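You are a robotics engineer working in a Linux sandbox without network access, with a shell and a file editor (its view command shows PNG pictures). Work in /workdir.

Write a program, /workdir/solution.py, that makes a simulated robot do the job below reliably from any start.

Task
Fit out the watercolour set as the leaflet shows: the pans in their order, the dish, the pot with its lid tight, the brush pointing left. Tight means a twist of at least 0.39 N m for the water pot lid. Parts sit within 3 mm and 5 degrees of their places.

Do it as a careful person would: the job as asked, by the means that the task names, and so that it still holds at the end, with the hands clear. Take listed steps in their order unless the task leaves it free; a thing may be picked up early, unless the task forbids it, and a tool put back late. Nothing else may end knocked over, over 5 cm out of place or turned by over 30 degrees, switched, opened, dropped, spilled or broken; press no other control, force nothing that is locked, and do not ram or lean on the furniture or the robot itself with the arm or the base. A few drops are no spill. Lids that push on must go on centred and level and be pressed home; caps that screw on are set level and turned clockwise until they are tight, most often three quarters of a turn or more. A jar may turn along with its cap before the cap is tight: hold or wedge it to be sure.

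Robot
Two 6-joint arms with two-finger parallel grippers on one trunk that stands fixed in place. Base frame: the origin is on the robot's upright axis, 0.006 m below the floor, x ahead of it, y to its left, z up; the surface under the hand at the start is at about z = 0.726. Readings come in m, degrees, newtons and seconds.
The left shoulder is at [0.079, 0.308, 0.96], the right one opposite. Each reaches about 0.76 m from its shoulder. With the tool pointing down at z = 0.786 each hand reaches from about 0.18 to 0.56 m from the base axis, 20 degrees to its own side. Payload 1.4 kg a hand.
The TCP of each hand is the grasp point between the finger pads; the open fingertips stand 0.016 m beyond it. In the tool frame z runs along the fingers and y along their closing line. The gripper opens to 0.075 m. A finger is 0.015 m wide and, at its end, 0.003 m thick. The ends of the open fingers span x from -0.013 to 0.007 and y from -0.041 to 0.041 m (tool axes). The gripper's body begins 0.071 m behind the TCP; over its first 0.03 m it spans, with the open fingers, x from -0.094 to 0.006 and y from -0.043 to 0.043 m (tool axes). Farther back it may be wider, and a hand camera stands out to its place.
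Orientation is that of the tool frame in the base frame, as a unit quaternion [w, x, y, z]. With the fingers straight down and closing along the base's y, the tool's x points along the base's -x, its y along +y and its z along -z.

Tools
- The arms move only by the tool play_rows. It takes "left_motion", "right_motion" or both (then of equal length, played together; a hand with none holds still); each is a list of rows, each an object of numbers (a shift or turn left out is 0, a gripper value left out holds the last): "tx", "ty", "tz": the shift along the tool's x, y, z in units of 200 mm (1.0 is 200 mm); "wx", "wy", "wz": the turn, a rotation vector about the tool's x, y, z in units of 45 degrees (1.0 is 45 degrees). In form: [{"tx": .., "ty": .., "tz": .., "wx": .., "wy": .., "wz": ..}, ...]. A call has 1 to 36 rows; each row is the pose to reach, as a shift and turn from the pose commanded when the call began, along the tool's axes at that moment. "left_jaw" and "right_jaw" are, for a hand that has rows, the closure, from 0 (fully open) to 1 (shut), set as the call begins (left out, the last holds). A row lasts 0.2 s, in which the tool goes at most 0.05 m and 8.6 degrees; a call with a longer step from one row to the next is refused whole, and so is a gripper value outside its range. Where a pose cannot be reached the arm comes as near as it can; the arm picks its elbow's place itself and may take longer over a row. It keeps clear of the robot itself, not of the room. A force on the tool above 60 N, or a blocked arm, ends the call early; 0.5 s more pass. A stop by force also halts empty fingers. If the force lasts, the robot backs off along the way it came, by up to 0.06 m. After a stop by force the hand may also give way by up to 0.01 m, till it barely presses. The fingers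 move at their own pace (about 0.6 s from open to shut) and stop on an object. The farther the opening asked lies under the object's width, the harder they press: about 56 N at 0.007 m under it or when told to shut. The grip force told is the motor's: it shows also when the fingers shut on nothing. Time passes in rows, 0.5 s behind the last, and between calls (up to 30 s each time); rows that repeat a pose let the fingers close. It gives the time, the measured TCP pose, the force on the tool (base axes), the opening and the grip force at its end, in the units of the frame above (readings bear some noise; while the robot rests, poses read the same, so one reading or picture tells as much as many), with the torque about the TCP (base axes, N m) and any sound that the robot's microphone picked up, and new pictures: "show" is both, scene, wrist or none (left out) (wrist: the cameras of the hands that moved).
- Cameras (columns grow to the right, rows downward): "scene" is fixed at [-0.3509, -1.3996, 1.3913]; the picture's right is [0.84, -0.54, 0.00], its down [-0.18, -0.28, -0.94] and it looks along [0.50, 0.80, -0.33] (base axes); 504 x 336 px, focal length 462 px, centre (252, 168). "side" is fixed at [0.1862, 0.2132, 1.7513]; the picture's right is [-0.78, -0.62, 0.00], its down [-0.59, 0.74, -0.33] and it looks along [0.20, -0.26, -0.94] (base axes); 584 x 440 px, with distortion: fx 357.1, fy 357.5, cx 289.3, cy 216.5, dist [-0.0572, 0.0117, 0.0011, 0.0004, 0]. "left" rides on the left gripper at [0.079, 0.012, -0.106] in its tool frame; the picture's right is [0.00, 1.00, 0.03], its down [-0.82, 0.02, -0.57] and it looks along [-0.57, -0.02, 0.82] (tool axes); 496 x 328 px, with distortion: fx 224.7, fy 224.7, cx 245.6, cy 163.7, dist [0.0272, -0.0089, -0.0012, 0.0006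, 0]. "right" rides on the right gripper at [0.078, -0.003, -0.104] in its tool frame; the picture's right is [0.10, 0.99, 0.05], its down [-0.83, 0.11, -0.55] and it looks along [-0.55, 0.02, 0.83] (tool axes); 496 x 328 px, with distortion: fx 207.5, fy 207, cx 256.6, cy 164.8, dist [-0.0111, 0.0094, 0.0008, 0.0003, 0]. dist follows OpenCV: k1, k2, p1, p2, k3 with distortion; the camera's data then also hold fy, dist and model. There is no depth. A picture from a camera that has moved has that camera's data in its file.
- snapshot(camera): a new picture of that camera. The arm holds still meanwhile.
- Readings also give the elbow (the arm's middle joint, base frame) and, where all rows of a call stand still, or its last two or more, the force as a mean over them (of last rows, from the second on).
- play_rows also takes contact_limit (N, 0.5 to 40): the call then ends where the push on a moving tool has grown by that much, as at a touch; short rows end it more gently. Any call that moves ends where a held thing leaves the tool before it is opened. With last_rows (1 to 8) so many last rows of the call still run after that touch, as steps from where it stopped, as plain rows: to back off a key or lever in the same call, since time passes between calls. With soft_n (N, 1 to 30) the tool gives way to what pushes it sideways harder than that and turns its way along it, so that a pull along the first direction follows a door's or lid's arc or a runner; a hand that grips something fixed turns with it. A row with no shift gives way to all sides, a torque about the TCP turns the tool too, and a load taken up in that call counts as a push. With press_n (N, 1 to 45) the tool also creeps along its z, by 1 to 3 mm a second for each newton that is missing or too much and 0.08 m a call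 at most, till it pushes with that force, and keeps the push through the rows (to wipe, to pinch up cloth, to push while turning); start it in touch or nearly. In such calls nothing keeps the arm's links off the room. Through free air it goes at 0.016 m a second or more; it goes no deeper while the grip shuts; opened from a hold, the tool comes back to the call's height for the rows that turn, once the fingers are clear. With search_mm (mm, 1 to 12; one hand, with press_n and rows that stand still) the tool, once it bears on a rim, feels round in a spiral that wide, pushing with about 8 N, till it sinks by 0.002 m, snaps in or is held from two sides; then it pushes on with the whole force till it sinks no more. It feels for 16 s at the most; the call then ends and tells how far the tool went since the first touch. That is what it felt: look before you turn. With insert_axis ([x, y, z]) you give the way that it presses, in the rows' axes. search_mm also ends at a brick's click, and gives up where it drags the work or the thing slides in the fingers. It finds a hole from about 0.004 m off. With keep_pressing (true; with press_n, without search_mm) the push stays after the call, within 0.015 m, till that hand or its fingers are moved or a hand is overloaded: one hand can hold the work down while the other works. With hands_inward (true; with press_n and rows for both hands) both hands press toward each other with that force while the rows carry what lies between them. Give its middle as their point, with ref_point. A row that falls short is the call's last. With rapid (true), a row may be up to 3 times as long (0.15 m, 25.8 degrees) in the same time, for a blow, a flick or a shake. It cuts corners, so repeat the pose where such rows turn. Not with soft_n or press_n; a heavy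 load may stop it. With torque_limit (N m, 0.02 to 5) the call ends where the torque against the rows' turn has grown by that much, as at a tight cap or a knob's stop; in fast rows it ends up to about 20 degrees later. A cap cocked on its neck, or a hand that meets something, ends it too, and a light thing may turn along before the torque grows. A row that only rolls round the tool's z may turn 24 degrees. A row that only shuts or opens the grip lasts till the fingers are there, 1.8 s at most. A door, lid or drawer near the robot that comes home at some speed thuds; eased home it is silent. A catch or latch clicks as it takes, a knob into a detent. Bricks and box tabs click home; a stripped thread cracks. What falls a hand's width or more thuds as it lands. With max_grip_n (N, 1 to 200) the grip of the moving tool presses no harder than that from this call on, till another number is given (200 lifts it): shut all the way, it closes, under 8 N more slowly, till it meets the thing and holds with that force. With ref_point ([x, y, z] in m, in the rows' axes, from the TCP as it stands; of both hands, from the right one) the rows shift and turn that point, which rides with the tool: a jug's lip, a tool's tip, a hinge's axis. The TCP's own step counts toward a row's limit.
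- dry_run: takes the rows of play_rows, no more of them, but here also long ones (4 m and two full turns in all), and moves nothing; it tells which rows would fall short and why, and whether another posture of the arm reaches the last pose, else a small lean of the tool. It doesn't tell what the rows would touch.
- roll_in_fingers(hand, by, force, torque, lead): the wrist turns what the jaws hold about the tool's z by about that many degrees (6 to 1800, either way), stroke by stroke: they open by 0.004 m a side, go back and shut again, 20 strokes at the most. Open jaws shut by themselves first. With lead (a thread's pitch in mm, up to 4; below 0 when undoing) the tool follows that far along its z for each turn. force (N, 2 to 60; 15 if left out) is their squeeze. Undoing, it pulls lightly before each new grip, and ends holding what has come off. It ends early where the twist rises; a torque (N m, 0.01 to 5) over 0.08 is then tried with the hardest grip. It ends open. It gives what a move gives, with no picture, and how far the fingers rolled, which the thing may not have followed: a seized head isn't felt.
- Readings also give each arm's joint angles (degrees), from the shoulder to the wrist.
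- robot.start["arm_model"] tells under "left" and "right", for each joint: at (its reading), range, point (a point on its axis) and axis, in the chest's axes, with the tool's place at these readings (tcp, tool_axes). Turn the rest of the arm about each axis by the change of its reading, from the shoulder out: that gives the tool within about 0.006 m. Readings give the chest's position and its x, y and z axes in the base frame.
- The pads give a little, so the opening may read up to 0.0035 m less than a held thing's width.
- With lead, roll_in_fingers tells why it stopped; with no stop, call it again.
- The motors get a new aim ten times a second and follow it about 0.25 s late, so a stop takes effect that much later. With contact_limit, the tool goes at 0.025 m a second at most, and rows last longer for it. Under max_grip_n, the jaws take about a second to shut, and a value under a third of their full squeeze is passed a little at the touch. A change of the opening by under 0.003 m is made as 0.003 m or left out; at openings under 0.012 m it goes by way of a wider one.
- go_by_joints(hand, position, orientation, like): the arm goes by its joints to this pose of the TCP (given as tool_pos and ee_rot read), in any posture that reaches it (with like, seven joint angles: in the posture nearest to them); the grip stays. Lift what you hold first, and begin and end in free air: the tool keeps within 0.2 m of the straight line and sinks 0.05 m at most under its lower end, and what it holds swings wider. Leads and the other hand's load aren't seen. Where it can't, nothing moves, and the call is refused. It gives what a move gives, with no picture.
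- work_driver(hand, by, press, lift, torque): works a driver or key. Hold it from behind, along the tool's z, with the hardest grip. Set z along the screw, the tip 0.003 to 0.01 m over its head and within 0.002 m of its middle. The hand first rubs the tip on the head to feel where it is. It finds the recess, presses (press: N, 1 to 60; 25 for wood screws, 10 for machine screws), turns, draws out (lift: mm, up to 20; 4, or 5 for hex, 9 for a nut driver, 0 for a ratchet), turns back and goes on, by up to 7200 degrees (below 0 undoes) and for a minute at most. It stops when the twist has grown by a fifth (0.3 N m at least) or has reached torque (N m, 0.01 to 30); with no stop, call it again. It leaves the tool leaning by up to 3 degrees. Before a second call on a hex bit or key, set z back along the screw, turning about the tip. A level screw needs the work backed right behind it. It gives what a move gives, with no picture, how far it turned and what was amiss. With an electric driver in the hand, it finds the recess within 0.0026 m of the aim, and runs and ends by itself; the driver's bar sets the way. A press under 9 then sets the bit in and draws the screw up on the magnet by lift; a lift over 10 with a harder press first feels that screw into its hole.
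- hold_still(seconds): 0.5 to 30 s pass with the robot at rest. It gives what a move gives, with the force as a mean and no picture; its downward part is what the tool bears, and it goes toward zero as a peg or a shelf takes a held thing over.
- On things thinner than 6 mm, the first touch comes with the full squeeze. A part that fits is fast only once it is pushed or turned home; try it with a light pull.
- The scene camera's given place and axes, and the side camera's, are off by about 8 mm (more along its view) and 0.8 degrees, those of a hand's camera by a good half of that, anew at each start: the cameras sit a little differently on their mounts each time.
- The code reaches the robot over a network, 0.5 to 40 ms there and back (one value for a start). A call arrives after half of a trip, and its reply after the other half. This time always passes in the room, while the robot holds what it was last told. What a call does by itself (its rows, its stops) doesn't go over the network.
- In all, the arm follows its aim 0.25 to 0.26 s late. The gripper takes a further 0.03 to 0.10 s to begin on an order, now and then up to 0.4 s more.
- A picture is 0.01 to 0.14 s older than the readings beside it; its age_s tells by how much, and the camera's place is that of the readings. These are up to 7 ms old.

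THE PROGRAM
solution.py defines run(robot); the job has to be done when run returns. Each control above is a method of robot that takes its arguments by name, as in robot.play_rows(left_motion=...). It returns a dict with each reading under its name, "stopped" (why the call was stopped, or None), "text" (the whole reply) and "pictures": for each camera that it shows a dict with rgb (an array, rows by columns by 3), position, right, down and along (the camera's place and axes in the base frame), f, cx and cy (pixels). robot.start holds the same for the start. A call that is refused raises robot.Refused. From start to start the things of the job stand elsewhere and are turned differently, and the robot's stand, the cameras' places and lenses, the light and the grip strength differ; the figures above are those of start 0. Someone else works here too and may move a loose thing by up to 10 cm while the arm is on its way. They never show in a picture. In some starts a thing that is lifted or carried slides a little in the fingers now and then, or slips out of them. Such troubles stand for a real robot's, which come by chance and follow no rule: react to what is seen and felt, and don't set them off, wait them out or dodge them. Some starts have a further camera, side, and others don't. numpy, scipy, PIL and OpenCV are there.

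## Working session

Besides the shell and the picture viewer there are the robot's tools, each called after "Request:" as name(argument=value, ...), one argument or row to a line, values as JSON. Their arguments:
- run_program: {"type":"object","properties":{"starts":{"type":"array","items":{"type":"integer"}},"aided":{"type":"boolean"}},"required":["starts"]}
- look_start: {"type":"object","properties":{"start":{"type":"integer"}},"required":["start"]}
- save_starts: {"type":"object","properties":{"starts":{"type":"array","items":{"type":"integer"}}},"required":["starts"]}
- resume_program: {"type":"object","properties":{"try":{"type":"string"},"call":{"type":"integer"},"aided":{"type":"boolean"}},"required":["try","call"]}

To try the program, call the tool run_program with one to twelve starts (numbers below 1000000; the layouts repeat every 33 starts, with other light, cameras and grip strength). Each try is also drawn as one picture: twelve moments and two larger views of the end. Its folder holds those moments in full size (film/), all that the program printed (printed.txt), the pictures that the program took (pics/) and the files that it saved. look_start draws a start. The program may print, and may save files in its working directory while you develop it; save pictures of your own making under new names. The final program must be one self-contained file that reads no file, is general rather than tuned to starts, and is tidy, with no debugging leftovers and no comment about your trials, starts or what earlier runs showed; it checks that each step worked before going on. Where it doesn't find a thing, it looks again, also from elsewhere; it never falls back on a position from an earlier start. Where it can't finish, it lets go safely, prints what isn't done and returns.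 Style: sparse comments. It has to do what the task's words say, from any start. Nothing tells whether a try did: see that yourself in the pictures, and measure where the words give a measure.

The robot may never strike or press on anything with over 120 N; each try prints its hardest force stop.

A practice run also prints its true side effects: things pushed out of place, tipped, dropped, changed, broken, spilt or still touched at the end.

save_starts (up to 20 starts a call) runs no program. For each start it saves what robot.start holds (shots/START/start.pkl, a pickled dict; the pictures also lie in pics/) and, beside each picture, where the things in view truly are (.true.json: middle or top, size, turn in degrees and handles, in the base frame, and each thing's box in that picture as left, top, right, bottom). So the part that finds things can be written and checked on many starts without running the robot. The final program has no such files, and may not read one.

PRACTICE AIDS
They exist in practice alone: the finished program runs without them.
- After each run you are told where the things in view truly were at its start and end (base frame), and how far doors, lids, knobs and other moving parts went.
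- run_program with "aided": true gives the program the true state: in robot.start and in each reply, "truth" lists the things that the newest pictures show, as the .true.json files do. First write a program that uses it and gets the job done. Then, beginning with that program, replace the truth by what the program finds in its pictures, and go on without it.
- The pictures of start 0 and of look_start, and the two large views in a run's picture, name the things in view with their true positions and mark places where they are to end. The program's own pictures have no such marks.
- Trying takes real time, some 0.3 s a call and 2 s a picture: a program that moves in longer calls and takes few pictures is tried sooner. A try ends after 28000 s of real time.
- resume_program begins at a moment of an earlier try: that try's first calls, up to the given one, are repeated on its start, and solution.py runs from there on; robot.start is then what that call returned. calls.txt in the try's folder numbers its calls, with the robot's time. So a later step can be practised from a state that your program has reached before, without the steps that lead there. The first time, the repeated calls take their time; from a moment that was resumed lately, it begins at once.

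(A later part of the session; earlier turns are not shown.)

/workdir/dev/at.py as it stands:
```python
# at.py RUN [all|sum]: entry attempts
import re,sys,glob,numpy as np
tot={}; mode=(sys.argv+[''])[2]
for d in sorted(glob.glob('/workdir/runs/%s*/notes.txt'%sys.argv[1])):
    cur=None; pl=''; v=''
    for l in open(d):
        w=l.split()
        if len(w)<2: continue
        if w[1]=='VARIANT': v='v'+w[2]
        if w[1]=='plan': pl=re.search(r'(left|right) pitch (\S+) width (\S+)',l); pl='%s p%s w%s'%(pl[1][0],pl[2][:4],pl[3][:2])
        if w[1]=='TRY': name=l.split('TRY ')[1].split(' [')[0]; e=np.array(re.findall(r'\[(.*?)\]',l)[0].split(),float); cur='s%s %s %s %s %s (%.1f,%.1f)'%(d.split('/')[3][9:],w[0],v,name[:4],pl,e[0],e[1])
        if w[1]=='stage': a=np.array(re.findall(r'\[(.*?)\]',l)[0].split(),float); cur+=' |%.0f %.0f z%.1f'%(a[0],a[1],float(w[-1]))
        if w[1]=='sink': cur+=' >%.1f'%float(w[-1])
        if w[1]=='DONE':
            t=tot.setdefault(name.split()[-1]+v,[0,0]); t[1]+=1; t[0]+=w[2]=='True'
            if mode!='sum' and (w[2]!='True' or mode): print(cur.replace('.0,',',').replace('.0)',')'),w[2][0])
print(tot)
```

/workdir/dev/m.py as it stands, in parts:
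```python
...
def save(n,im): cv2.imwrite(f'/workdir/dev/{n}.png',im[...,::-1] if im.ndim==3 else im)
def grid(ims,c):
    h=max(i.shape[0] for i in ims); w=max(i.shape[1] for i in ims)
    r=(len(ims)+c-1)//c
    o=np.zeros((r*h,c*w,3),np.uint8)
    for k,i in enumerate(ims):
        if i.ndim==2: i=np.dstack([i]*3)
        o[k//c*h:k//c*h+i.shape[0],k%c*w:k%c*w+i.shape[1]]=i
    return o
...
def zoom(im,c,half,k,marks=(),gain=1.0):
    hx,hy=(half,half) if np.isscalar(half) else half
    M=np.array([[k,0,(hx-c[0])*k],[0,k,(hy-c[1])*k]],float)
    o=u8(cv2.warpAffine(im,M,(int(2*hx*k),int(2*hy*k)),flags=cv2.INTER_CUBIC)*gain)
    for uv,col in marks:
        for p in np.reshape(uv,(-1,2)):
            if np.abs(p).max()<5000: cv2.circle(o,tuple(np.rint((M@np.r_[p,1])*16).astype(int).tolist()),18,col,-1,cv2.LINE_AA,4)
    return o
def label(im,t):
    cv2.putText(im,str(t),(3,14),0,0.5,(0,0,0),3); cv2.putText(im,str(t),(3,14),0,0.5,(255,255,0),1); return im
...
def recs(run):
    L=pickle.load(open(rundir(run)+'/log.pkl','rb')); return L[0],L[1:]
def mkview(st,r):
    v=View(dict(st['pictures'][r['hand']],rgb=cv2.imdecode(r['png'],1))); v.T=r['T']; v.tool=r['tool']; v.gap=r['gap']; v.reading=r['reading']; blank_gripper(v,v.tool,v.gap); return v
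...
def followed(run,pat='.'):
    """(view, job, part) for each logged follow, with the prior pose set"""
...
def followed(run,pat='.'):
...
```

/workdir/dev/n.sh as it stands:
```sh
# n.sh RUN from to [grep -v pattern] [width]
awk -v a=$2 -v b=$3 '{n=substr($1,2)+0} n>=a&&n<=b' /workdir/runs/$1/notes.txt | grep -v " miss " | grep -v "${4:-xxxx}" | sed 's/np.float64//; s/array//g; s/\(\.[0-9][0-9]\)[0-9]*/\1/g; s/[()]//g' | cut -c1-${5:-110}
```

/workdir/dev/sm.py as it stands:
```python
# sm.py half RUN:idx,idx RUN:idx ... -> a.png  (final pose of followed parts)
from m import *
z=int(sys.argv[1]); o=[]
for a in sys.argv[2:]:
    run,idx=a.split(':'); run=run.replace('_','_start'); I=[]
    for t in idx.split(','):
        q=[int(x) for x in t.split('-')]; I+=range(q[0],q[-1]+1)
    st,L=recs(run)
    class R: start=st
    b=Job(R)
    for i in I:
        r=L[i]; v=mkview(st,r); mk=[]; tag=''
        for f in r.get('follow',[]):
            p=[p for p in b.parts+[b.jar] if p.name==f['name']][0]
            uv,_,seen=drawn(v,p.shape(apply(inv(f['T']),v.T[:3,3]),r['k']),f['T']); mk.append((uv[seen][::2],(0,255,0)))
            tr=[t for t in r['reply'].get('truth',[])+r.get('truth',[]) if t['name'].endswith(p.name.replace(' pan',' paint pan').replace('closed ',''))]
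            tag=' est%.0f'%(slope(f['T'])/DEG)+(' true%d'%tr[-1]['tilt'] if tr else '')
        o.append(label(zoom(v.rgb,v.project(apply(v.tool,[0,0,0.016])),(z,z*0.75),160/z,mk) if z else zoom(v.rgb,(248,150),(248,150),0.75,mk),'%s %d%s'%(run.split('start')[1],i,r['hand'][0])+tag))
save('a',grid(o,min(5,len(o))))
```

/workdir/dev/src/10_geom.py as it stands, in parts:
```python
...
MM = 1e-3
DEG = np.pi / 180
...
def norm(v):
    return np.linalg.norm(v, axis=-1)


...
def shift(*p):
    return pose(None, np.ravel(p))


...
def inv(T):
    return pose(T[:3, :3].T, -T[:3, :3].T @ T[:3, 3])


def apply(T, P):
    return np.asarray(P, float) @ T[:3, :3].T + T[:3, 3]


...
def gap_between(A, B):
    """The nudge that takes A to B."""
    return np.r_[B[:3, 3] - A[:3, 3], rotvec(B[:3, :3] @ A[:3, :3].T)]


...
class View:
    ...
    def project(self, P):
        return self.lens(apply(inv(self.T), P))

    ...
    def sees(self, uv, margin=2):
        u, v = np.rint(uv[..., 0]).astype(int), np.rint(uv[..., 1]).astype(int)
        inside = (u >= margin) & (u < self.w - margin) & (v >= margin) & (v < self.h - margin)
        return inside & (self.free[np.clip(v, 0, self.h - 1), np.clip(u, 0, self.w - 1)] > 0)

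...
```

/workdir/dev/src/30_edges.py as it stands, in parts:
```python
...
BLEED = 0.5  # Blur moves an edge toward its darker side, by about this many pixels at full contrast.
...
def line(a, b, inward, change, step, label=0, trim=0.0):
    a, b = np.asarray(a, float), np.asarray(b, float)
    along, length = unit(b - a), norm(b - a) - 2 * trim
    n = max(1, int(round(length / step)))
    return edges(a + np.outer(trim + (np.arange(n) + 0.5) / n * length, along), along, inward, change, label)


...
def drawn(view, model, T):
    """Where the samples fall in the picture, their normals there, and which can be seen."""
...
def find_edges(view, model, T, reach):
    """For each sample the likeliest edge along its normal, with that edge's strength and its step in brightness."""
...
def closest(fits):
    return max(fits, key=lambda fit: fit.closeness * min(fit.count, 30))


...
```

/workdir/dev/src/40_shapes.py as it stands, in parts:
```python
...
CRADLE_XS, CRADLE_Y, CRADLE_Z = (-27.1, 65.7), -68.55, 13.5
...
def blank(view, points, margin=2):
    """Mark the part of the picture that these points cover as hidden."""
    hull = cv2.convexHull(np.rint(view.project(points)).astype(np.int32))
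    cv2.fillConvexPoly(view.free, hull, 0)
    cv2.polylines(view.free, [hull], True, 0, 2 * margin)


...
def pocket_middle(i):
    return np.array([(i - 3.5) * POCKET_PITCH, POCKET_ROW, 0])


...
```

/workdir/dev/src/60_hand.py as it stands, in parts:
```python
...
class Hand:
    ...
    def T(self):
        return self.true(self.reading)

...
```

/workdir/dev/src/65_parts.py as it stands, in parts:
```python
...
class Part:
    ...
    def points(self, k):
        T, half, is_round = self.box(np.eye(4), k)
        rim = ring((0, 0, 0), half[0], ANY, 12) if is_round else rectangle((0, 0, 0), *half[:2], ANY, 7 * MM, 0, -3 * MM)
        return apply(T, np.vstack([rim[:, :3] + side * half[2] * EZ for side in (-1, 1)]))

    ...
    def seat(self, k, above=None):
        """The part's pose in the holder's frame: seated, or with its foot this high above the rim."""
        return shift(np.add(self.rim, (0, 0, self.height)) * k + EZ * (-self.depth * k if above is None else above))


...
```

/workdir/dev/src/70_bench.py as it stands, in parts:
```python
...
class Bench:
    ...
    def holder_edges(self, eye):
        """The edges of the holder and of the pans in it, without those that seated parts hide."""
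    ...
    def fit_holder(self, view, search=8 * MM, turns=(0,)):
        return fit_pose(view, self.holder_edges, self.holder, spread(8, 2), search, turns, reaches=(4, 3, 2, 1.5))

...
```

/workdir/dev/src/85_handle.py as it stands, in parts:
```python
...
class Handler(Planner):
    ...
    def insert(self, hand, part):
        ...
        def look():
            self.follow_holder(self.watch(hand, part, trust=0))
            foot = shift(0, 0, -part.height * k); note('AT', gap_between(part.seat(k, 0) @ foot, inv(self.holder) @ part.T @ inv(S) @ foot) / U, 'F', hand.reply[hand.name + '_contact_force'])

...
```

```bash
cd /workdir/dev && sed -n 1,75p src/40_shapes.py; cat > hv.py <<'E'
# hv.py RUN:idx,idx ... holder fit of logged views (needs a follow record)
from m import *
o=[]
for a in sys.argv[1:]:
    run,idx=a.split(':'); run=run.replace('_','_start'); I=[int(t) for t in idx.split(',')]
    for v,b,p in followed(run):
        if v.i in I:
            I.remove(v.i)
            for i,q in enumerate(b.pans): q.rim=pocket_middle(i)
            b.parts=b.pans+[b.dish]+([b.pot,b.lid] if p.name in('pot','lid') else [b.jar])+[b.brush]; done=True
            for q in b.parts:
                done&=q.name!=p.name; q.home=q.seat(b.k) if done else None
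            blank(v,apply(p.T,p.points(b.k)))
            f=closest(b.fit_holder(v,r) for r in (0,8*MM))
            print(v.i,f.support,f.least,f.count,gap_between(b.holder,f.T)/U)
            class P: T=f.T; shape=lambda e,k: b.holder_edges(e)
            model=b.holder_edges(apply(inv(f.T),v.T[:3,3])); uv,n,seen=drawn(v,model,f.T)
            tg,_,s,c,_=find_edges(v,model,f.T,1.5); e=np.sum((tg-uv)*n,1)+BLEED*c; ok=(abs(e)<0.9)&(s>0.021)
            o.append(zoom(v.rgb,(248,120),(248,120),1.8,[(uv[seen&ok],(0,255,0)),(uv[seen&~ok],(255,0,0))]))
save('a',grid(o,min(2,len(o))))
E
python3 hv.py 023_10:226,340
```

```text
# ---------------------------------------------------------------- shapes (mm, at scale 1)

FINGER_OUTER = np.array([[6.3, 2.3, 16], [6.4, 3.4, 10], [6.7, 5.07, 0], [6.85, 6.23, -8], [7, 7.75, -14],
                         [7.2, 12.24, -25], [7.5, 17.33, -38], [7.7, 21, -48], [7.7, 22, -64]])
FINGER_INNER = np.array([[6.3, 0, 16], [-5.4, 0, 16], [-9.4, 0, 12], [-19.6, 0, 0], [-28.2, 0, -14],
                         [-37.4, 0, -28], [-60, 0, -45], [-95, 0, -52]])

HOLDER_X, HOLDER_Y, HOLDER_Z = 135.0, 84.75, 21.0
POCKET_PITCH, POCKET_X, POCKET_Y, POCKET_ROW = 31.87, 14.0, 21.72, 50.15
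DISH_SEAT, DISH_SEAT_R = (-53.1, -17.4), 26.7
POT_SEAT, POT_SEAT_R = (53.1, -17.4), 21.8
CRADLE_XS, CRADLE_Y, CRADLE_Z = (-27.1, 65.7), -68.55, 13.5


def finger_outlines(gap):
    for side in (-1, 1):
        yield side, *[(part + [0, gap / 2 / MM, 0]) * [1, side, 1] for part in (FINGER_OUTER, FINGER_INNER)]


def finger_shape(gap):
    parts = []
    for side, outer, inner in finger_outlines(gap):
        parts += [line(outer[i], outer[i + 1], -side * EY, DARKER, norm(outer[i] - outer[i + 1]) / 5) for i in range(6)]
        parts += [line(inner[i], inner[i + 1], side * EY, DARKER, norm(inner[i] - inner[i + 1]) / 4) for i in range(5)]
        parts.append(edges([(outer[0] + inner[0]) / 2] * 4, EY, -EZ, DARKER))
    return scaled(parts, MM)


def blank(view, points, margin=2):
    """Mark the part of the picture that these points cover as hidden."""
    hull = cv2.convexHull(np.rint(view.project(points)).astype(np.int32))
    cv2.fillConvexPoly(view.free, hull, 0)
    cv2.polylines(view.free, [hull], True, 0, 2 * margin)


def blank_gripper(view, tool, gap):
    for _, outer, inner in finger_outlines(gap):
        blank(view, apply(tool, np.vstack([outer[:5], inner]) * MM))
        blank(view, apply(tool, np.vstack([outer[4:], inner[4:]]) * MM))
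    wide = gap / 2 / MM + 26
    blank(view, apply(tool, np.array(list(itertools.product((-90, 8), (-wide, wide), (-63, -95)))) * MM))


def pocket_middle(i):
    return np.array([(i - 3.5) * POCKET_PITCH, POCKET_ROW, 0])


def holder_shape(eye, k):
    """The holder's frame lies in its top face, with the pockets toward +y and the dish toward -x."""
    top = rectangle((0, 0, 0), HOLDER_X, HOLDER_Y, ANY, 5, 20, 3)
    wall = facing(top, eye / k)
    foot = top[wall > 0.03]
    foot[:, 2], foot[:, 9:12], foot[:, 12] = -HOLDER_Z, DARKER, 21
    top[wall > 0, 9:12] = LIGHTER
    parts = [top[(wall < -0.02) | (wall > 0.25)], foot]
    parts += [rectangle(pocket_middle(i), POCKET_X, POCKET_Y, DARKER, 5, i, 3) for i in range(8)]
    parts += [ring((*DISH_SEAT, 0), DISH_SEAT_R, DARKER, 36, 8), ring((*POT_SEAT, 0), POT_SEAT_R, DARKER, 36, 9)]
    return scaled(parts, k)


WHITER, TEALER = np.array([0.25, 0.2, 0.55]), np.array([-1.0, 0.3, 0.6])
PAN_X, PAN_Y, PAN_Z = 13.52, 21.22, 13.6
DISH_R, DISH_Z = 26.04, 17.36
LID_R, LID_Z = 21.6, 12.53
POT_R, POT_Z, JAR_Z = 21.22, 48.2, 52.0
DISH_PROFILE = np.array([[0.5, DISH_R], [16.5, 25.8]])  # depth under the top, radius
LID_PROFILE = np.array([[0.3, LID_R], [LID_Z, LID_R]])
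POT_PROFILE = np.array([[0.1, 17.8], [8, 17], [17, POT_R], [45, 21]])
FOOT_PROFILE = np.array([[0, 19.6], [1.6, 21], [30, POT_R]])
BRUSH_R = 5.55
BRUSH_PROFILE = np.array([[-96.4, 0.2], [-88, 4.2], [-80, 5.4], [-72, 5.9], [-65.5, 4.7], [-34.4, 4.95], [10, 5.5],
                          [45, 5.2], [70, 4.55], [96.4, 2.4]])
BOARD_X, BOARD_Y, BOARD_Z, REST_Z = 125.0, 337.5, 8.8, 14.5


226 0.5345622119815668 0.4395245144445824 116 [-2.755  1.864 -1.382 -1.124  0.506  0.271]
340 0.5220588235294118 0.5028230853957454 71 [-0.271 -3.334  0.83  -0.466 -0.005  0.317]
```

View /workdir/dev/a.png

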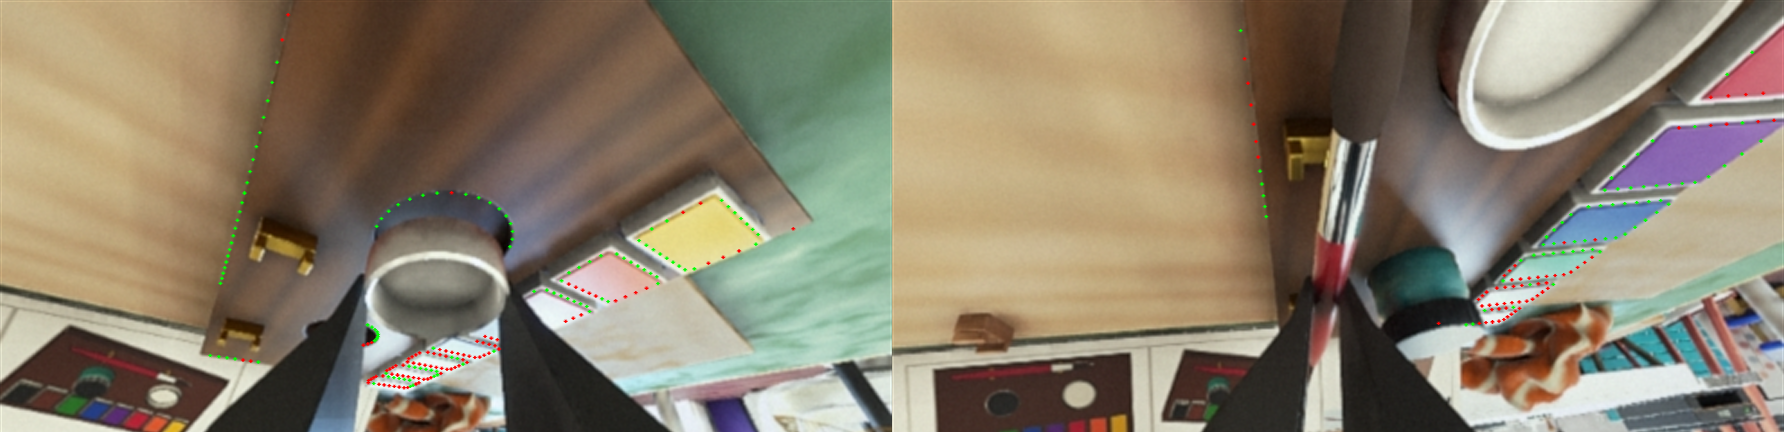

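```bash
cd /workdir/dev && sed -i "s/        if w\[1\]=='DONE':/        if w[1]=='AT' and cur: at=np.array(re.findall(r'\\\\[(.*?)\\\\]',l)[0].split(),float)\n        if w[1]=='DONE':\n            cur+=' @%.1f %.1f %.1f %.0f %.0f %.1f'%tuple(at)/" at.py; python3 at.py 023 | grep -v "lid\|brus" | sed 's/ |.*>/ >/' | cut -c1-90 | head -52
```

```text
s0 #124 v0 blue l p20 w40 (-1,-1) >-4.1 @-1.5 0.3 -1.6 2 -3 -0.2 F
s0 #129 v1 blue l p20 w40 (-1,-1) >-3.7 @-1.2 0.3 -1.7 2 -3 0.1 F
s0 #139 v0 blue l p20 w40 (-1,-1) >-3.5 @-1.2 0.4 -1.6 2 -3 0.1 F
s0 #168 v0 brow r p20 w40 (1,-1) >-1.5 @-1.0 -0.1 -1.1 0 1 0.2 F
s0 #172 v1 brow r p20 w40 (1,-1) >-1.3 @-1.2 0.2 -0.9 1 1 0.1 F
s0 #175 v0 brow r p20 w40 (-1,1) >-1.1 @-1.5 0.5 -0.9 -0 -1 -0.1 F
s0 #178 v1 brow r p20 w40 (-1,1) >0.2 @0.3 1.1 0.9 -0 -1 -0.1 F
s0 #181 v1 brow r p20 w40 (1,-1) >-1.7 @-1.3 -0.1 -1.0 0 0 0.5 F
s0 #185 v1 brow r p20 w40 (-1,1) >-1.2 @-0.9 0.5 -1.1 -0 -0 -0.2 F
s0 #191 v1 brow r p20 w40 (-1,-1) >-1.7 @-1.4 -0.1 -1.2 -0 -0 0.5 F
s0 #216 v1 blac r p20 w40 (1,-1) >-0.6 @-0.6 2.3 0.2 1 0 0.2 F
s0 #243 v1 dish r p10 w50 (0.2,1) >-5.7 @-0.5 -1.4 7.7 -6 1 0.1 N
s10 #64 v0 yell l p10 w43 (1,1) >-1.6 @-0.2 0.3 -2.3 -1 0 -0.2 F
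s10 #67 v1 yell l p10 w43 (1,1) >-2.8 @-0.3 0.3 -2.3 -0 1 0.0 F
s10 #74 v0 yell l p10 w43 (1,-1) >-2.7 @-0.3 -0.3 -2.4 -0 1 -0.2 F
s10 #77 v1 yell l p10 w43 (1,-1) >-2.9 @-0.2 -0.1 -2.6 -0 1 -0.3 F
s10 #81 v0 yell l p10 w43 (1,1) >-2.5 @-0.3 0.2 -2.3 -0 0 -0.1 F
s10 #185 v0 brow l p28 w43 (1,1) >-7.5 @-7.2 0.4 2.1 -7 11 0.1 N
s10 #207 v1 blac l p35 w43 (-1,-1) >-1.2 @-0.5 -0.5 -1.2 1 -0 -0.8 F
s10 #241 v0 dish l p10 w53 (-0.8,0.5) >-3.8 @-9.3 1.0 -3.3 0 -0 -0.3 F
s11 #107 v1 purp l p20 w26 (1,-1) >1.1 @0.4 1.1 1.5 1 0 0.4 F
s11 #125 v1 blue l p28 w26 (-1,1) >1.1 @2.0 -1.1 1.0 0 -1 -0.3 F
s11 #136 v1 blue l p28 w26 (1,-1) >-0.0 @0.5 1.4 0.9 1 0 -0.2 F
s12 #88 v0 red  l p20 w41 (-1,-1) >-3.3 @-3.6 -3.8 0.1 0 -0 -3.5 F
s12 #137 v1 blue l p20 w41 (-1,-1) >-0.4 @0.6 1.8 -0.5 1 -0 -0.1 F
s12 #143 v0 blue l p20 w41 (-1,1) >-0.6 @-4.4 6.3 0.0 1 1 -0.3 F
s12 #211 v0 dish r p0 w51 (-0.9,0.4) >-4.7 @-0.8 0.4 -2.4 0 -1 0.3 F
s12 #222 v0 dish r p0 w51 (0.9,-0.4) >-2.9 @0.9 -0.7 -2.3 0 0 -0.2 F
s12 #226 v0 dish r p0 w51 (0.9,-0.4) >-2.6 @1.3 -0.8 -2.2 1 1 -0.3 F
s12 #230 v0 dish r p0 w51 (0.9,-0.4) >-2.9 @1.1 -0.9 -2.4 0 0 -0.2 F
s13 #137 v1 blue l p28 w43 (1,1) >-0.3 @-0.2 -2.8 0.1 -1 0 -0.2 F
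s13 #197 v1 blac r p10 w43 (-1,1) >0.2 @1.5 0.9 1.4 -0 -0 0.2 F
s5 #51 v1 yell l p20 w41 (1,1) >-0.4 @-0.5 -2.3 0.2 -1 0 0.8 F
s5 #108 v1 purp l p10 w41 (-1,1) >-0.2 @0.8 -0.1 0.2 -0 -0 -0.3 F
s5 #168 v0 brow l p10 w41 (-1,1) >-0.5 @0.1 6.2 -0.2 1 -1 0.4 F
s7 #46 v0 yell l p28 w43 (1,1) >-4.0 @0.8 0.1 -0.5 -2 3 -0.2 F
s7 #49 v1 yell l p28 w43 (1,1) >-4.1 @0.5 0.1 -1.0 -2 3 -0.1 F
s7 #53 v0 yell l p28 w43 (1,-1) >-3.8 @0.4 -3.6 -0.9 -2 3 0.1 F
s7 #58 v1 yell l p28 w43 (1,-1) >-4.0 @0.3 -3.0 -0.8 -1 3 0.0 F
s7 #150 v0 gree l p20 w43 (-1,-1) >-1.4 @-1.6 0.2 -0.9 2 6 -2.8 F
s7 #154 v0 gree l p20 w43 (-1,1) >-1.6 @-1.9 0.5 -0.7 1 4 -2.2 F
s7 #158 v0 gree l p20 w43 (1,-1) >-1.0 @-1.3 0.0 -0.5 1 5 -1.8 F
s8 #54 v1 yell r p10 w44 (1,-1) >-0.6 @-0.9 -0.3 0.3 -0 0 0.0 F
s8 #237 v0 dish r p10 w54 (0.9,0.4) >1.4 @-1.3 -0.8 2.6 -0 0 0.3 F
s8 #243 v1 dish r p10 w54 (1,-0.1) >-0.2 @-4.9 1.4 -0.7 2 7 0.3 F
s9 #131 v1 blue l p20 w27 (1,-1) >0.8 @-2.4 1.0 1.0 0 1 -0.4 F
s9 #140 v1 blue l p20 w27 (-1,1) >-0.0 @-0.6 -2.0 1.1 -1 -0 0.2 F
s9 #225 v0 dish r p10 w52 (-1,-0.1) >-2.4 @-5.4 -1.1 -2.2 0 1 -0.0 F
```

```bash
cd /workdir/dev && for r in 021 022 023; do python3 at.py $r all | grep " lid " | cut -c1-150; done; grep -h "HOME lid" ../runs/02[23]*/notes.txt; python3 sm.py 75 023_9:249,253,256,269,272 023_11:248,252,255,274,281
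```

```text
s0 #196  lid r p10 w41 (-1,-0.1) |3 2 z-2.3 |-2 1 z-4.7 |-2 -0 z-4.6 >-5.7 @0.4 0.1 -5.6 0 0 0.7 T
s1 #153  lid r p10 w42 (0.6,-0.8) |-2 3 z-1.8 |1 -1 z-4.7 |1 -2 z-2.7 >-5.5 @-0.8 1.4 -6.2 0 0 0.3 T
s11 #365  lid r p28 w43 (-1,0.2) |3 -0 z-3.6 |-2 -1 z-3.0 |-3 1 z-2.9 >-4.3 >-4.3 @0.1 0.7 -4.7 -0 0 -0.1 T
s2 #265  lid r p10 w43 (1,0.1) |-4 1 z-2.3 |1 1 z-4.8 |2 1 z-3.3 >-6.4 @-1.0 0.2 -6.5 -0 0 -0.2 T
s3 #267  lid r p10 w42 (-0.3,0.9) |1 -3 z-1.2 |-1 1 z-3.6 |-1 2 z-4.2 >-5.8 @-0.2 -1.0 -6.4 0 -0 -0.1 T
s4 #193  lid r p10 w43 (0.8,0.6) |-2 -2 z-1.8 |3 2 z-3.7 |2 2 z-2.6 >-5.7 @0.9 0.6 -5.2 -0 0 0.0 T
s5 #478  lid r p20 w42 (-0.3,0.9) |0 -2 z-1.0 |-1 2 z-2.6 |-0 2 z-1.1 >-0.8 @-1.5 1.4 -1.0 1 -1 0.1 F
s5 #482  lid r p20 w42 (-0.3,0.9) |1 -3 z-2.6 |-1 2 z-2.3 |-1 2 z-1.4 >-1.1 @-3.3 0.7 -1.0 0 0 0.4 F
s5 #488  lid r p20 w42 (-0.3,0.9) |0 -3 z-1.7 |-1 3 z-2.2 |-2 3 z-2.7 >-5.2 @-0.6 0.6 -5.9 -0 -0 -0.1 T
s6 #258  lid r p28 w44 (0.9,0.4) |-3 -2 z-1.2 |2 0 z-3.9 |3 -0 z-2.6 >-6.7 @0.0 0.3 -6.0 -0 -0 -0.3 T
s9 #938  lid r p20 w43 (0.8,-0.6) |-2 2 z-0.8 |3 -1 z-2.6 |3 -2 z-3.5 >-4.1 @2.3 0.1 -4.7 0 -0 0.5 T
s0 #264 v9 lid r p10 w41 (1,-0.2) |-3 1 z-2.5 |1 2 z-2.1 |1 -0 z-0.6 >-0.5 @0.8 0.9 -0.3 0 0 0.4 F
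s0 #269 v9 lid r p10 w41 (-1,0.2) |3 -0 z-1.3 |-2 2 z-2.9 |-2 0 z-4.3 >-5.4 @0.3 0.2 -5.7 0 0 0.3 T
s10 #278 v9 lid l p28 w44 (0.7,-0.7) |-2 1 z-0.4 |-1 -0 z-1.1 |7 -5 z0.7 >2.3 @7.6 -3.4 1.4 -1 -2 0.1 F
s10 #283 v9 lid l p28 w44 (0.7,-0.7) |-2 2 z-3.1 |2 -2 z-2.7 |2 -2 z-3.0 >-4.9 >-4.9 @1.3 0.3 -6.1 -0 -0 0.0 T
s11 #248 v9 lid r p20 w43 (-0.8,0.6) |3 -0 z-2.0 |-2 3 z-3.1 |-5 4 z-2.0 >-1.6 @-2.0 3.9 -1.8 -8 -6 0.1 F
s11 #252 v9 lid r p20 w43 (-0.8,0.6) |1 0 z1.4 |-6 5 z3.3 @2.3 -1.9 7.2 6 8 0.3 F
s11 #255 v9 lid r p20 w43 (-0.8,0.6) |2 -2 z0.9 |-7 6 z3.0 @2.8 -3.5 7.6 6 8 -0.2 F
s11 #272 v9 lid r p20 w43 (0.2,1) |0 2 z3.9 @0.8 1.4 8.4 10 -2 -0.4 F
s11 #274 v9 lid r p20 w43 (0.2,1) |-1 -3 z-3.7 |0 1 z-4.8 |1 3 z-2.3 >-1.1 @0.6 3.4 0.7 0 -0 0.0 F
s11 #281 v9 lid r p20 w43 (0.2,1) |-1 0 z4.8 @-1.2 -2.5 10.2 10 -2 0.0 F
s11 #291 v9 lid r p20 w43 (-0.1,1) |-2 2 z5.4 @-1.4 -1.0 10.6 10 1 0.2 F
s12 #269 v9 lid r p10 w42 (0.9,-0.4) |-3 1 z-1.3 |2 -2 z-3.6 |2 -1 z-4.4 >-6.0 @0.5 -0.1 -5.9 -0 -0 -0.1 T
s5 #252 v9 lid r p20 w42 (-0.6,0.8) |2 -1 z-2.7 |-0 2 z-2.0 |-3 2 z-2.1 >-4.5 >-4.5 @-0.7 1.0 -5.2 -1 -0 -0.4 T
s7 #257 v9 lid r p0 w44 (-0.6,0.8) |2 -2 z-1.9 |-1 2 z-4.3 |-1 2 z-3.5 >-5.0 @-0.3 -1.3 -4.3 0 -0 0.1 T
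s8 #273 v9 lid r p10 w44 (-0.1,1) |-1 -2 z-3.7 |-1 2 z-4.1 |-1 2 z-4.0 >-6.9 @-0.3 0.4 -6.6 -0 -0 0.1 T
s9 #249 v9 lid r p20 w43 (0.6,-0.8) |-0 1 z-0.6 |3 -2 z-1.9 |4 -4 z-1.1 >-0.6 @4.3 -1.0 -0.3 -0 -1 0.7 F
s9 #253 v9 lid r p20 w43 (0.6,-0.8) |-1 3 z-1.1 |3 -1 z-2.5 |3 -3 z-1.1 >-0.2 @4.2 -1.0 -0.3 -0 -1 0.6 F
s9 #256 v9 lid r p20 w43 (0.6,-0.8) |-1 2 z-1.7 |3 -2 z-2.3 |2 -2 z-1.3 >-0.7 @2.3 -0.8 -0.4 -0 -0 0.8 F
s9 #269 v9 lid r p10 w43 (-0,-1) |-0 3 z-2.3 |-0 -1 z-1.9 |-0 -3 z-1.3 >-1.0 @1.1 -1.1 -1.2 -0 -0 0.3 F
s9 #275 v9 lid r p10 w43 (-0,-1) |1 3 z-1.6 |-0 -3 z-2.0 |-0 -2 z-3.0 >-4.5 >-3.6 @0.7 0.0 -3.9 0 -0 -0.1 T
#198 HOME lid 0.267 1.31 0.0029 [ 0.71 0.33 -1.08]
#155 HOME lid 0.504 0.247 0.00135 [-0.25 -0.32 -0.38]
#367 HOME lid 0.911 0.703 0.00344 [-0.89 0.72 0.11]
#267 HOME lid 0.43 1.79 0.0023 [-1.04 0.34 -1.49]
#269 HOME lid 0.459 0.911 0.000708 [-0.25 -0.48 -0.87]
#195 HOME lid 0.553 0.536 0.00177 [-0.02 0.18 -0.75]
#490 HOME lid 0.357 0.173 0.00237 [-0.37 -0.02 -0.15]
#260 HOME lid 0.3 0.344 0.00331 [-0.15 0.04 -0.43]
#940 HOME lid 0.157 0.656 0.00151 [ 0.23 -0.33 -0.55]
#271 HOME lid 0.272 1.05 0.00242 [ 0.62 0.16 -0.87]
#285 HOME lid 0.53 1.49 0.00222 [ 0.84 -0.5 -1.25]
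#271 HOME lid 1.12 1.31 0.00107 [ 0.21 0.22 -1.7 ]
#254 HOME lid 0.352 1.09 0.00216 [-0.47 0.89 -0.55]
#259 HOME lid 0.51 0.265 0.00098 [ 0.17 -0.55 -0. ]
#275 HOME lid 0.691 0.864 0 [-0.13 -0. -1.1 ]
#277 HOME lid 0.858 -0.0896 0.00062 [ 0.62 -0.59 -0.12]Traceback (most recent call last):
  File "/workdir/dev/at.py", line 13, in <module>
    if w[1]=='sink': cur+=' >%.1f'%float(w[-1])
                     ^^^^^^^^^^^^^^^^^^^^^^^^^^
TypeError: unsupported operand type(s) for +=: 'NoneType' and 'str'
```

View /workdir/dev/a.png

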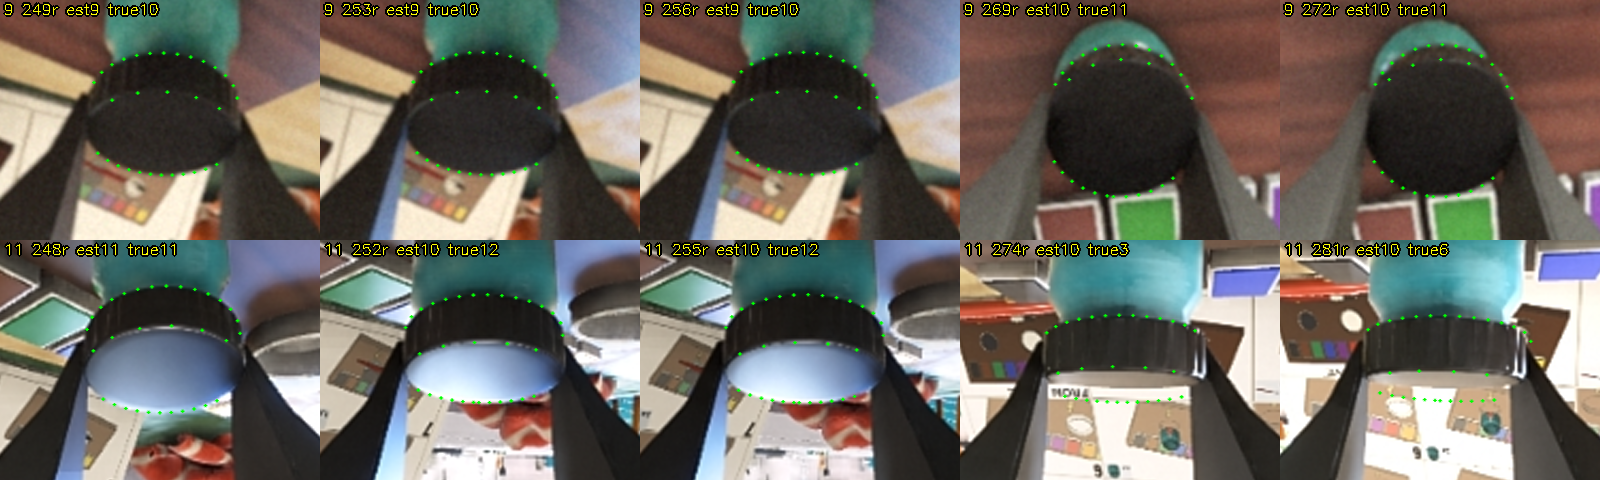

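```bash
cd /workdir/dev && cat > tw.py <<'E'
# tw.py RUN idx,a-b name,name : truth
from m import *
run=sys.argv[1].replace('_','_start'); st,L=recs(run); I=[]
for t in sys.argv[2].split(','):
    q=[int(x) for x in t.split('-')]; I+=range(q[0],q[-1]+1)
for i in I:
    r=L[i]; T={t['name']:t for t in r['reply'].get('truth',[])}
    print(i,r['hand'][0],' | '.join('%s %s y%s t%s'%(n[-4:],np.round(np.array(t['centre'])*1000).astype(int),t.get('yaw'),t.get('tilt')) for k in sys.argv[3].split(',') for n,t in T.items() if n.endswith(k)),r['reply'][r['hand']+'_contact_force'])
E
python3 tw.py 023_11 246-256,262,266,272,274,276,281,291,295,298,305,330,354 pot,lid,holder; sh n.sh 023_start11 248 251 xx 130
```

```text
246 r  pot [503  52 754] y102.0 t0 |  lid [499  47 793] y-109.0 t10 | lder [526 102 740] y-96.0 t0 [-6.3, -5.6, 0.8]
247 r  pot [503  52 754] y102.0 t0 |  lid [499  49 790] y-108.0 t11 | lder [526 102 740] y-96.0 t0 [0.8, 2.1, 1.4]
248 r  pot [503  52 754] y102.0 t0 |  lid [500  48 791] y-108.0 t11 | lder [526 102 740] y-96.0 t0 [0.7, 0.7, 1.9]
249 r  pot [505  52 756] y106.0 t8 |  lid [508  54 781] y-109.0 t8 | lder [526 102 740] y-96.0 t0 [8.6, 6.3, 1.4]
250 r  pot [504  51 779] y106.0 t8 |  lid [507  53 804] y-109.0 t8 | lder [526 102 740] y-96.0 t0 [-4.6, -3.6, -1.9]
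251 r  pot [502  50 767] y106.0 t11 |  lid [499  47 791] y-109.0 t11 | lder [526 102 740] y-96.0 t0 [-2.5, -1.9, 1.7]
252 r  pot [504  52 767] y107.0 t12 |  lid [501  49 791] y-109.0 t12 | lder [526 102 740] y-96.0 t0 [1.1, 1.0, 1.5]
253 r  pot [507  57 779] y106.0 t11 |  lid [504  54 803] y-109.0 t11 | lder [526 102 740] y-96.0 t0 [0.2, 0.7, -3.6]
254 r  pot [505  52 770] y105.0 t11 |  lid [501  49 794] y-110.0 t11 | lder [526 102 740] y-96.0 t0 [-6.2, -4.7, 2.4]
255 r  pot [503  52 767] y106.0 t12 |  lid [499  49 791] y-109.0 t12 | lder [526 102 740] y-96.0 t0 [2.2, 1.6, 0.7]
256 r  pot [463  62 851] y106.0 t14 |  lid [468  65 875] y-109.0 t14 | lder [526 102 740] y-96.0 t0 [-1.2, -0.5, -0.2]
262 r  pot [ 262 -412  936] y42.0 t45 |  lid [ 277 -421  953] y-172.0 t45 | lder [526 102 740] y-96.0 t0 [2.5, -0.9, 0.8]
266 r  pot [459  61 852] y106.0 t20 |  lid [466  66 875] y-110.0 t20 | lder [526 102 740] y-96.0 t0 [1.2, 0.4, 1.5]
272 r  pot [508  52 767] y44.0 t4 |  lid [506  52 791] y-173.0 t4 | lder [527 102 740] y-96.0 t0 [-0.8, -1.4, 4.6]
274 r  pot [502  52 765] y44.0 t3 |  lid [500  52 790] y-172.0 t3 | lder [527 103 740] y-96.0 t0 [-1.9, -1.9, 1.8]
276 r  pot [503  52 773] y44.0 t7 |  lid [506  51 797] y-173.0 t7 | lder [527 103 740] y-96.0 t0 [-0.6, -0.5, -3.5]
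281 r  pot [510  49 767] y44.0 t6 |  lid [508  50 792] y-172.0 t6 | lder [527 103 740] y-96.0 t0 [-1.4, -0.6, 6.0]
291 r  pot [503  51 767] y56.0 t4 |  lid [501  51 792] y-160.0 t4 | lder [521 101 740] y-99.0 t0 [-3.2, -3.3, 6.4]
295 l  pot [ 263 -410  940] y41.0 t48 |  lid [ 278 -419  957] y-172.0 t48 | lder [521 101 740] y-99.0 t0 [-8.6, 4.5, -0.6]
298 r  pot [386 100 738] y60.0 t0 |  lid [386 100 762] y-154.0 t0 | lder [521 101 740] y-99.0 t0 [-4.6, -2.3, 1.6]
305 r  pot [386 100 738] y60.0 t0 |  lid [386 100 762] y-154.0 t0 | lder [521 101 740] y-99.0 t0 [-0.9, -0.5, 2.8]
330 r  pot [386 100 738] y60.0 t0 |  lid [386 100 762] y-154.0 t0 | lder [522 101 740] y-98.0 t0 [0.9, 1.2, -0.8]
354 l  pot [386 100 738] y60.0 t0 |  lid [386 100 762] y-154.0 t0 | lder [522 101 740] y-98.0 t0 [-9.4, 5.7, -0.2]
#248 lid 0.78 0.67 60 [-0.53 -0.51 0.44 -0. 0. -0. ] loose 0.03 1.2
#248 holder 0.71 0.62 98 [-0.12 -0.11 -0.27 -0.07 -0.03 -0.07]
#248 AT [ 1.87 -2.18 7.63 6.23 7.87 -0.08] F [0.7, 0.7, 1.9]
#248 TRY lid [-0.78 0.63 -0. ] off [-0.38 -0.33 -0.11]
#248 stage [ 2.94 -0.28 0.2 ] -2.04
#248 stage [-2.17 2.53 0.14] -3.1
#248 stage [-4.92 4.3 1.58] -1.97
#248 sink -1.6 -1.62
#249 lid 0.57 0.53 43 [0.43 2.43 1. 0. 0. 0. ] loose 0.22 10.9
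#249 holder 0.62 0.49 129 [-1.03 1.01 1.2 -0.1 -0.53 0.06]
#249 AT [-1.98 3.92 -1.82 -8.04 -6.04 0.12] F [8.6, 6.3, 1.4]
#249 DONE False
#250 lid 0.87 0.83 65 [-0.1 -0.23 0.21 0. -0. 0. ] loose 0 0
#250 holder 0.75 0.68 143 [-3.56 2.07 -1.79 0.14 -0.27 0.3 ]
#251 lid 0.87 0.86 65 [-0.36 -0.15 0.08 0. -0. -0. ] loose 0.02 0.77
#251 holder 0.77 0.71 117 [ 0.17 0.33 -0.91 0.15 -0.27 0.06]
#251 AT [ 4.89 -3.72 7.78 5.89 7.29 -0.16] F [-2.5, -1.9, 1.7]
```

```bash
cd /workdir/dev && sh n.sh 023_start13 225 235 'holder' 150; python3 tw.py 023_13 226,230,232,233,234,236,240 pot; python3 sm.py 0 023_13:226,230,233,234,237; grep -A8 "REVIEW" ../runs/023_start13/notes.txt | head -0; grep -E "HOME brush|UNSEEN brush" ../runs/023_start13/notes.txt
```

```text
#225 dish 0.99 0.98 116 [-1.02 0.85 1.62 -0. -0. -0. ] loose 0.00 0.12
#225 HOME dish 0.68 -1.98 0.00 [-1.18 0.61 1.62]
#225 plan pot 0.07 0.03 0.03 0.00 right pitch 0 width 43.4 False
#226 pot 0.30 0.19 28 [-1.1 -0.02 4.81 0. 0. 0. ] loose 0 1.48e-06
#226 UNSEEN pot
#226 TROUBLE the pot isn't where it was
#230 assign pot 0.18 2.25, [ 189.7 , -402.59, 778.37], [0.12, 0.19, 0.17]
#230 plan pot 0.36 0.18 0.18 0.00 right pitch 10 width 43.4 False
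#231 pot 0.82 0.79 71 [ 0.13 -0.6 2.02 -0. 0. -0. ] loose 0 8.54e-07
#232 pot 0.25 0.19 24 [0.46 1.42 1.62 0. 0. 0. ] loose 0 1.21e-06
#232 UNSEEN pot
#232 reach 35 [-0.56 0.01 0.91 -0.03 -0.15 -0.02]
#233 pot 0 0 0 [0. 0. 0. 0. 0. 0.] loose 0 8.54e-07
#233 UNSEEN pot
#233 reach 0 [ 0.04 -0.32 -0.04 0.01 -0.07 -0.02]
#233 gap 41.8 43.4
#234 pot 0.36 0.34 34 [ 1.1 0.17 -0.97 -0. -0. -0. ] loose 0 2.41e-06
#234 UNSEEN pot
#234 VARIANT 9
#234 entry [-1. -0.09 0. ] 0 [-0.04 0.17]
#234 CALL 1371 play_rows stopped in row 9 right hand: the held thing left the tool; the commanded pose is now the measured one heard: thud
#234 TROUBLE right hand: stopped in row 9 right hand: the held thing left the tool; the commanded pose is now the measured one
226 r  pot [ 198 -402  754] y81.0 t0 [-1.1, -1.0, 2.2]
230 r  pot [ 198 -402  754] y81.0 t0 [-3.5, 1.8, -0.5]
232 r  pot [ 198 -402  754] y81.0 t0 [1.3, -0.7, 0.0]
233 r  pot [ 198 -402  754] y81.0 t0 [0.3, -0.4, 0.3]
234 r  pot [ 201 -403  778] y81.0 t0 [0.9, 0.0, -3.7]
236 r  pot [ 223 -272  751] y-174.0 t90 [-0.2, 0.2, 2.3]
240 r  pot [ 223 -272  751] y-174.0 t90 [4.8, -0.9, -1.7]
#529 HOME brush 2.82 -0.331 0.344 [-1.2 2.4 -0.93]
#537 HOME brush 1.34 -0.653 0.336 [-1.36 0.5 -0.33]
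#548 HOME brush 3.99 0.767 0.218 [-2.1 -2.81 -2.06]
#549 HOME brush 2.47 1.79 1.36 [-1.5 0.63 -2.58]
#550 HOME brush 3.09 2.89 0.162 [-2.5 1.04 -3.25]
#554 UNSEEN brush
#558 UNSEEN brush
#559 HOME brush 2.65 0.439 0.0639 [-0.86 2.14 -1.37]
#562 UNSEEN brush
#567 HOME brush 2.42 0.727 0.0639 [-0.58 1.77 -1.71]
#578 HOME brush 0.67 -0.451 0.267 [-0.75 0.3 -0.06]
#589 HOME brush 2.06 1.32 0.672 [-1.44 0.7 -1.84]
#590 HOME brush 1.91 2.17 0.817 [-0.79 0.67 -2.7 ]
#591 HOME brush 2.17 1.81 0.0168 [-1.47 -0.4 -2.37]
#594 UNSEEN brush
#598 UNSEEN brush
#599 HOME brush 2.63 -0.46 0.01 [-1.1 2.39 -0.47]
#603 UNSEEN brush
#609 HOME brush 2.61 -0.683 0.134 [-1.76 1.85 -0.86]
#612 UNSEEN brush
#617 UNSEEN brush
#618 HOME brush 1.64 -0.471 0.37 [-1.33 0.93 -0.51]
#629 HOME brush 3.01 1.1 0.467 [-2.35 1.07 -1.9 ]
#630 HOME brush 2.67 1.65 0.588 [-1.63 0.96 -2.5 ]
#631 HOME brush 2.67 1.44 0.278 [-2.23 -0.22 -2.05]
```

View /workdir/dev/a.png

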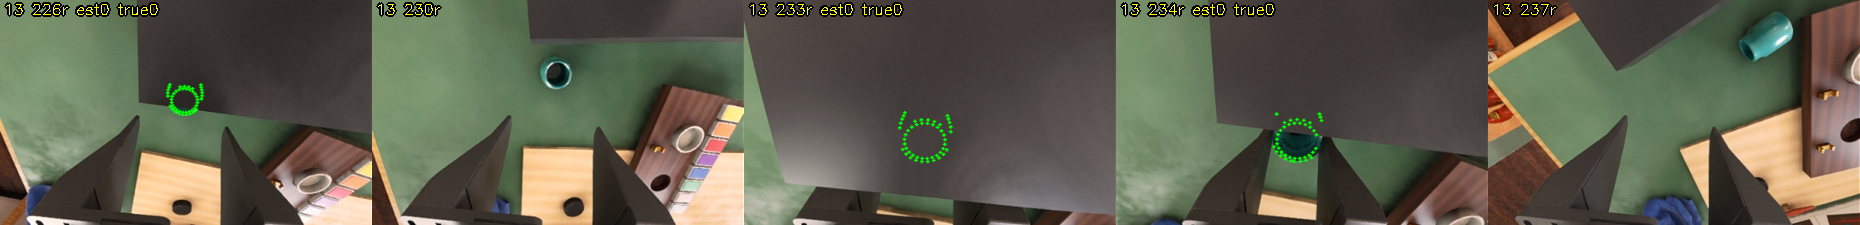

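```bash
cd /workdir/dev && cat > t.py <<'E'
from m import *
o=[]
def boxl(x0,x1,y0,y1,z0,z1):
    P=np.array(list(itertools.product((x0,x1),(y0,y1),(z0,z1))),float)
    return [(P[i],P[j]) for i in range(8) for j in range(i) if (P[i]!=P[j]).sum()==1]
C=[]
for run in ('023_start12','023_start9','023_start8'):
    st,L=recs(run); k=[r['k'] for r in L if 'k' in r][0]
    for i,r in enumerate(L[:300]):
        F=[f for f in r['fits'] if len(f[0])>150 and f[1]>0.86 and 'follow' in r and norm(f[2][:3,3]-r['follow'][0]['holder'][:3,3])<0.02]
        if not F: continue
        H=F[0][2]; v=None
        for x in CRADLE_XS:
            T=H@shift(x*k,CRADLE_Y*k,0); e=apply(inv(T),r['T'][:3,3])
            if norm(e)<0.16:
                v=v or mkview(st,r)
                if v.sees(v.project(apply(T,np.array([[8,12,14],[-8,-12,0],[8,-12,14],[-8,12,0]])*k))).all(): C.append((np.arctan2(e[1],e[0]),norm(e),v.rgb,v.project,T,k))
C.sort(key=lambda c:c[0]); print(len(C))
for c in C[::max(1,len(C)//10)][:10]:
    a,d,rgb,pr,T,k=c; uv=pr(apply(T,(0,0,7*k))); im=zoom(rgb,uv,30,5.5,gain=1.4)
    for A,B in boxl(-4,4,-9,9,0,13.5):
        p=((pr(apply(T,np.array([A,B])*k))-uv+30)*5.5*16).astype(int); cv2.line(im,tuple(p[0].tolist()),tuple(p[1].tolist()),(0,255,255),1,cv2.LINE_AA,4)
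    o.append(label(im,'%.0f'%(a/DEG)))
save('a',grid(o,5))
E
python3 t.py
```

```text
26
```

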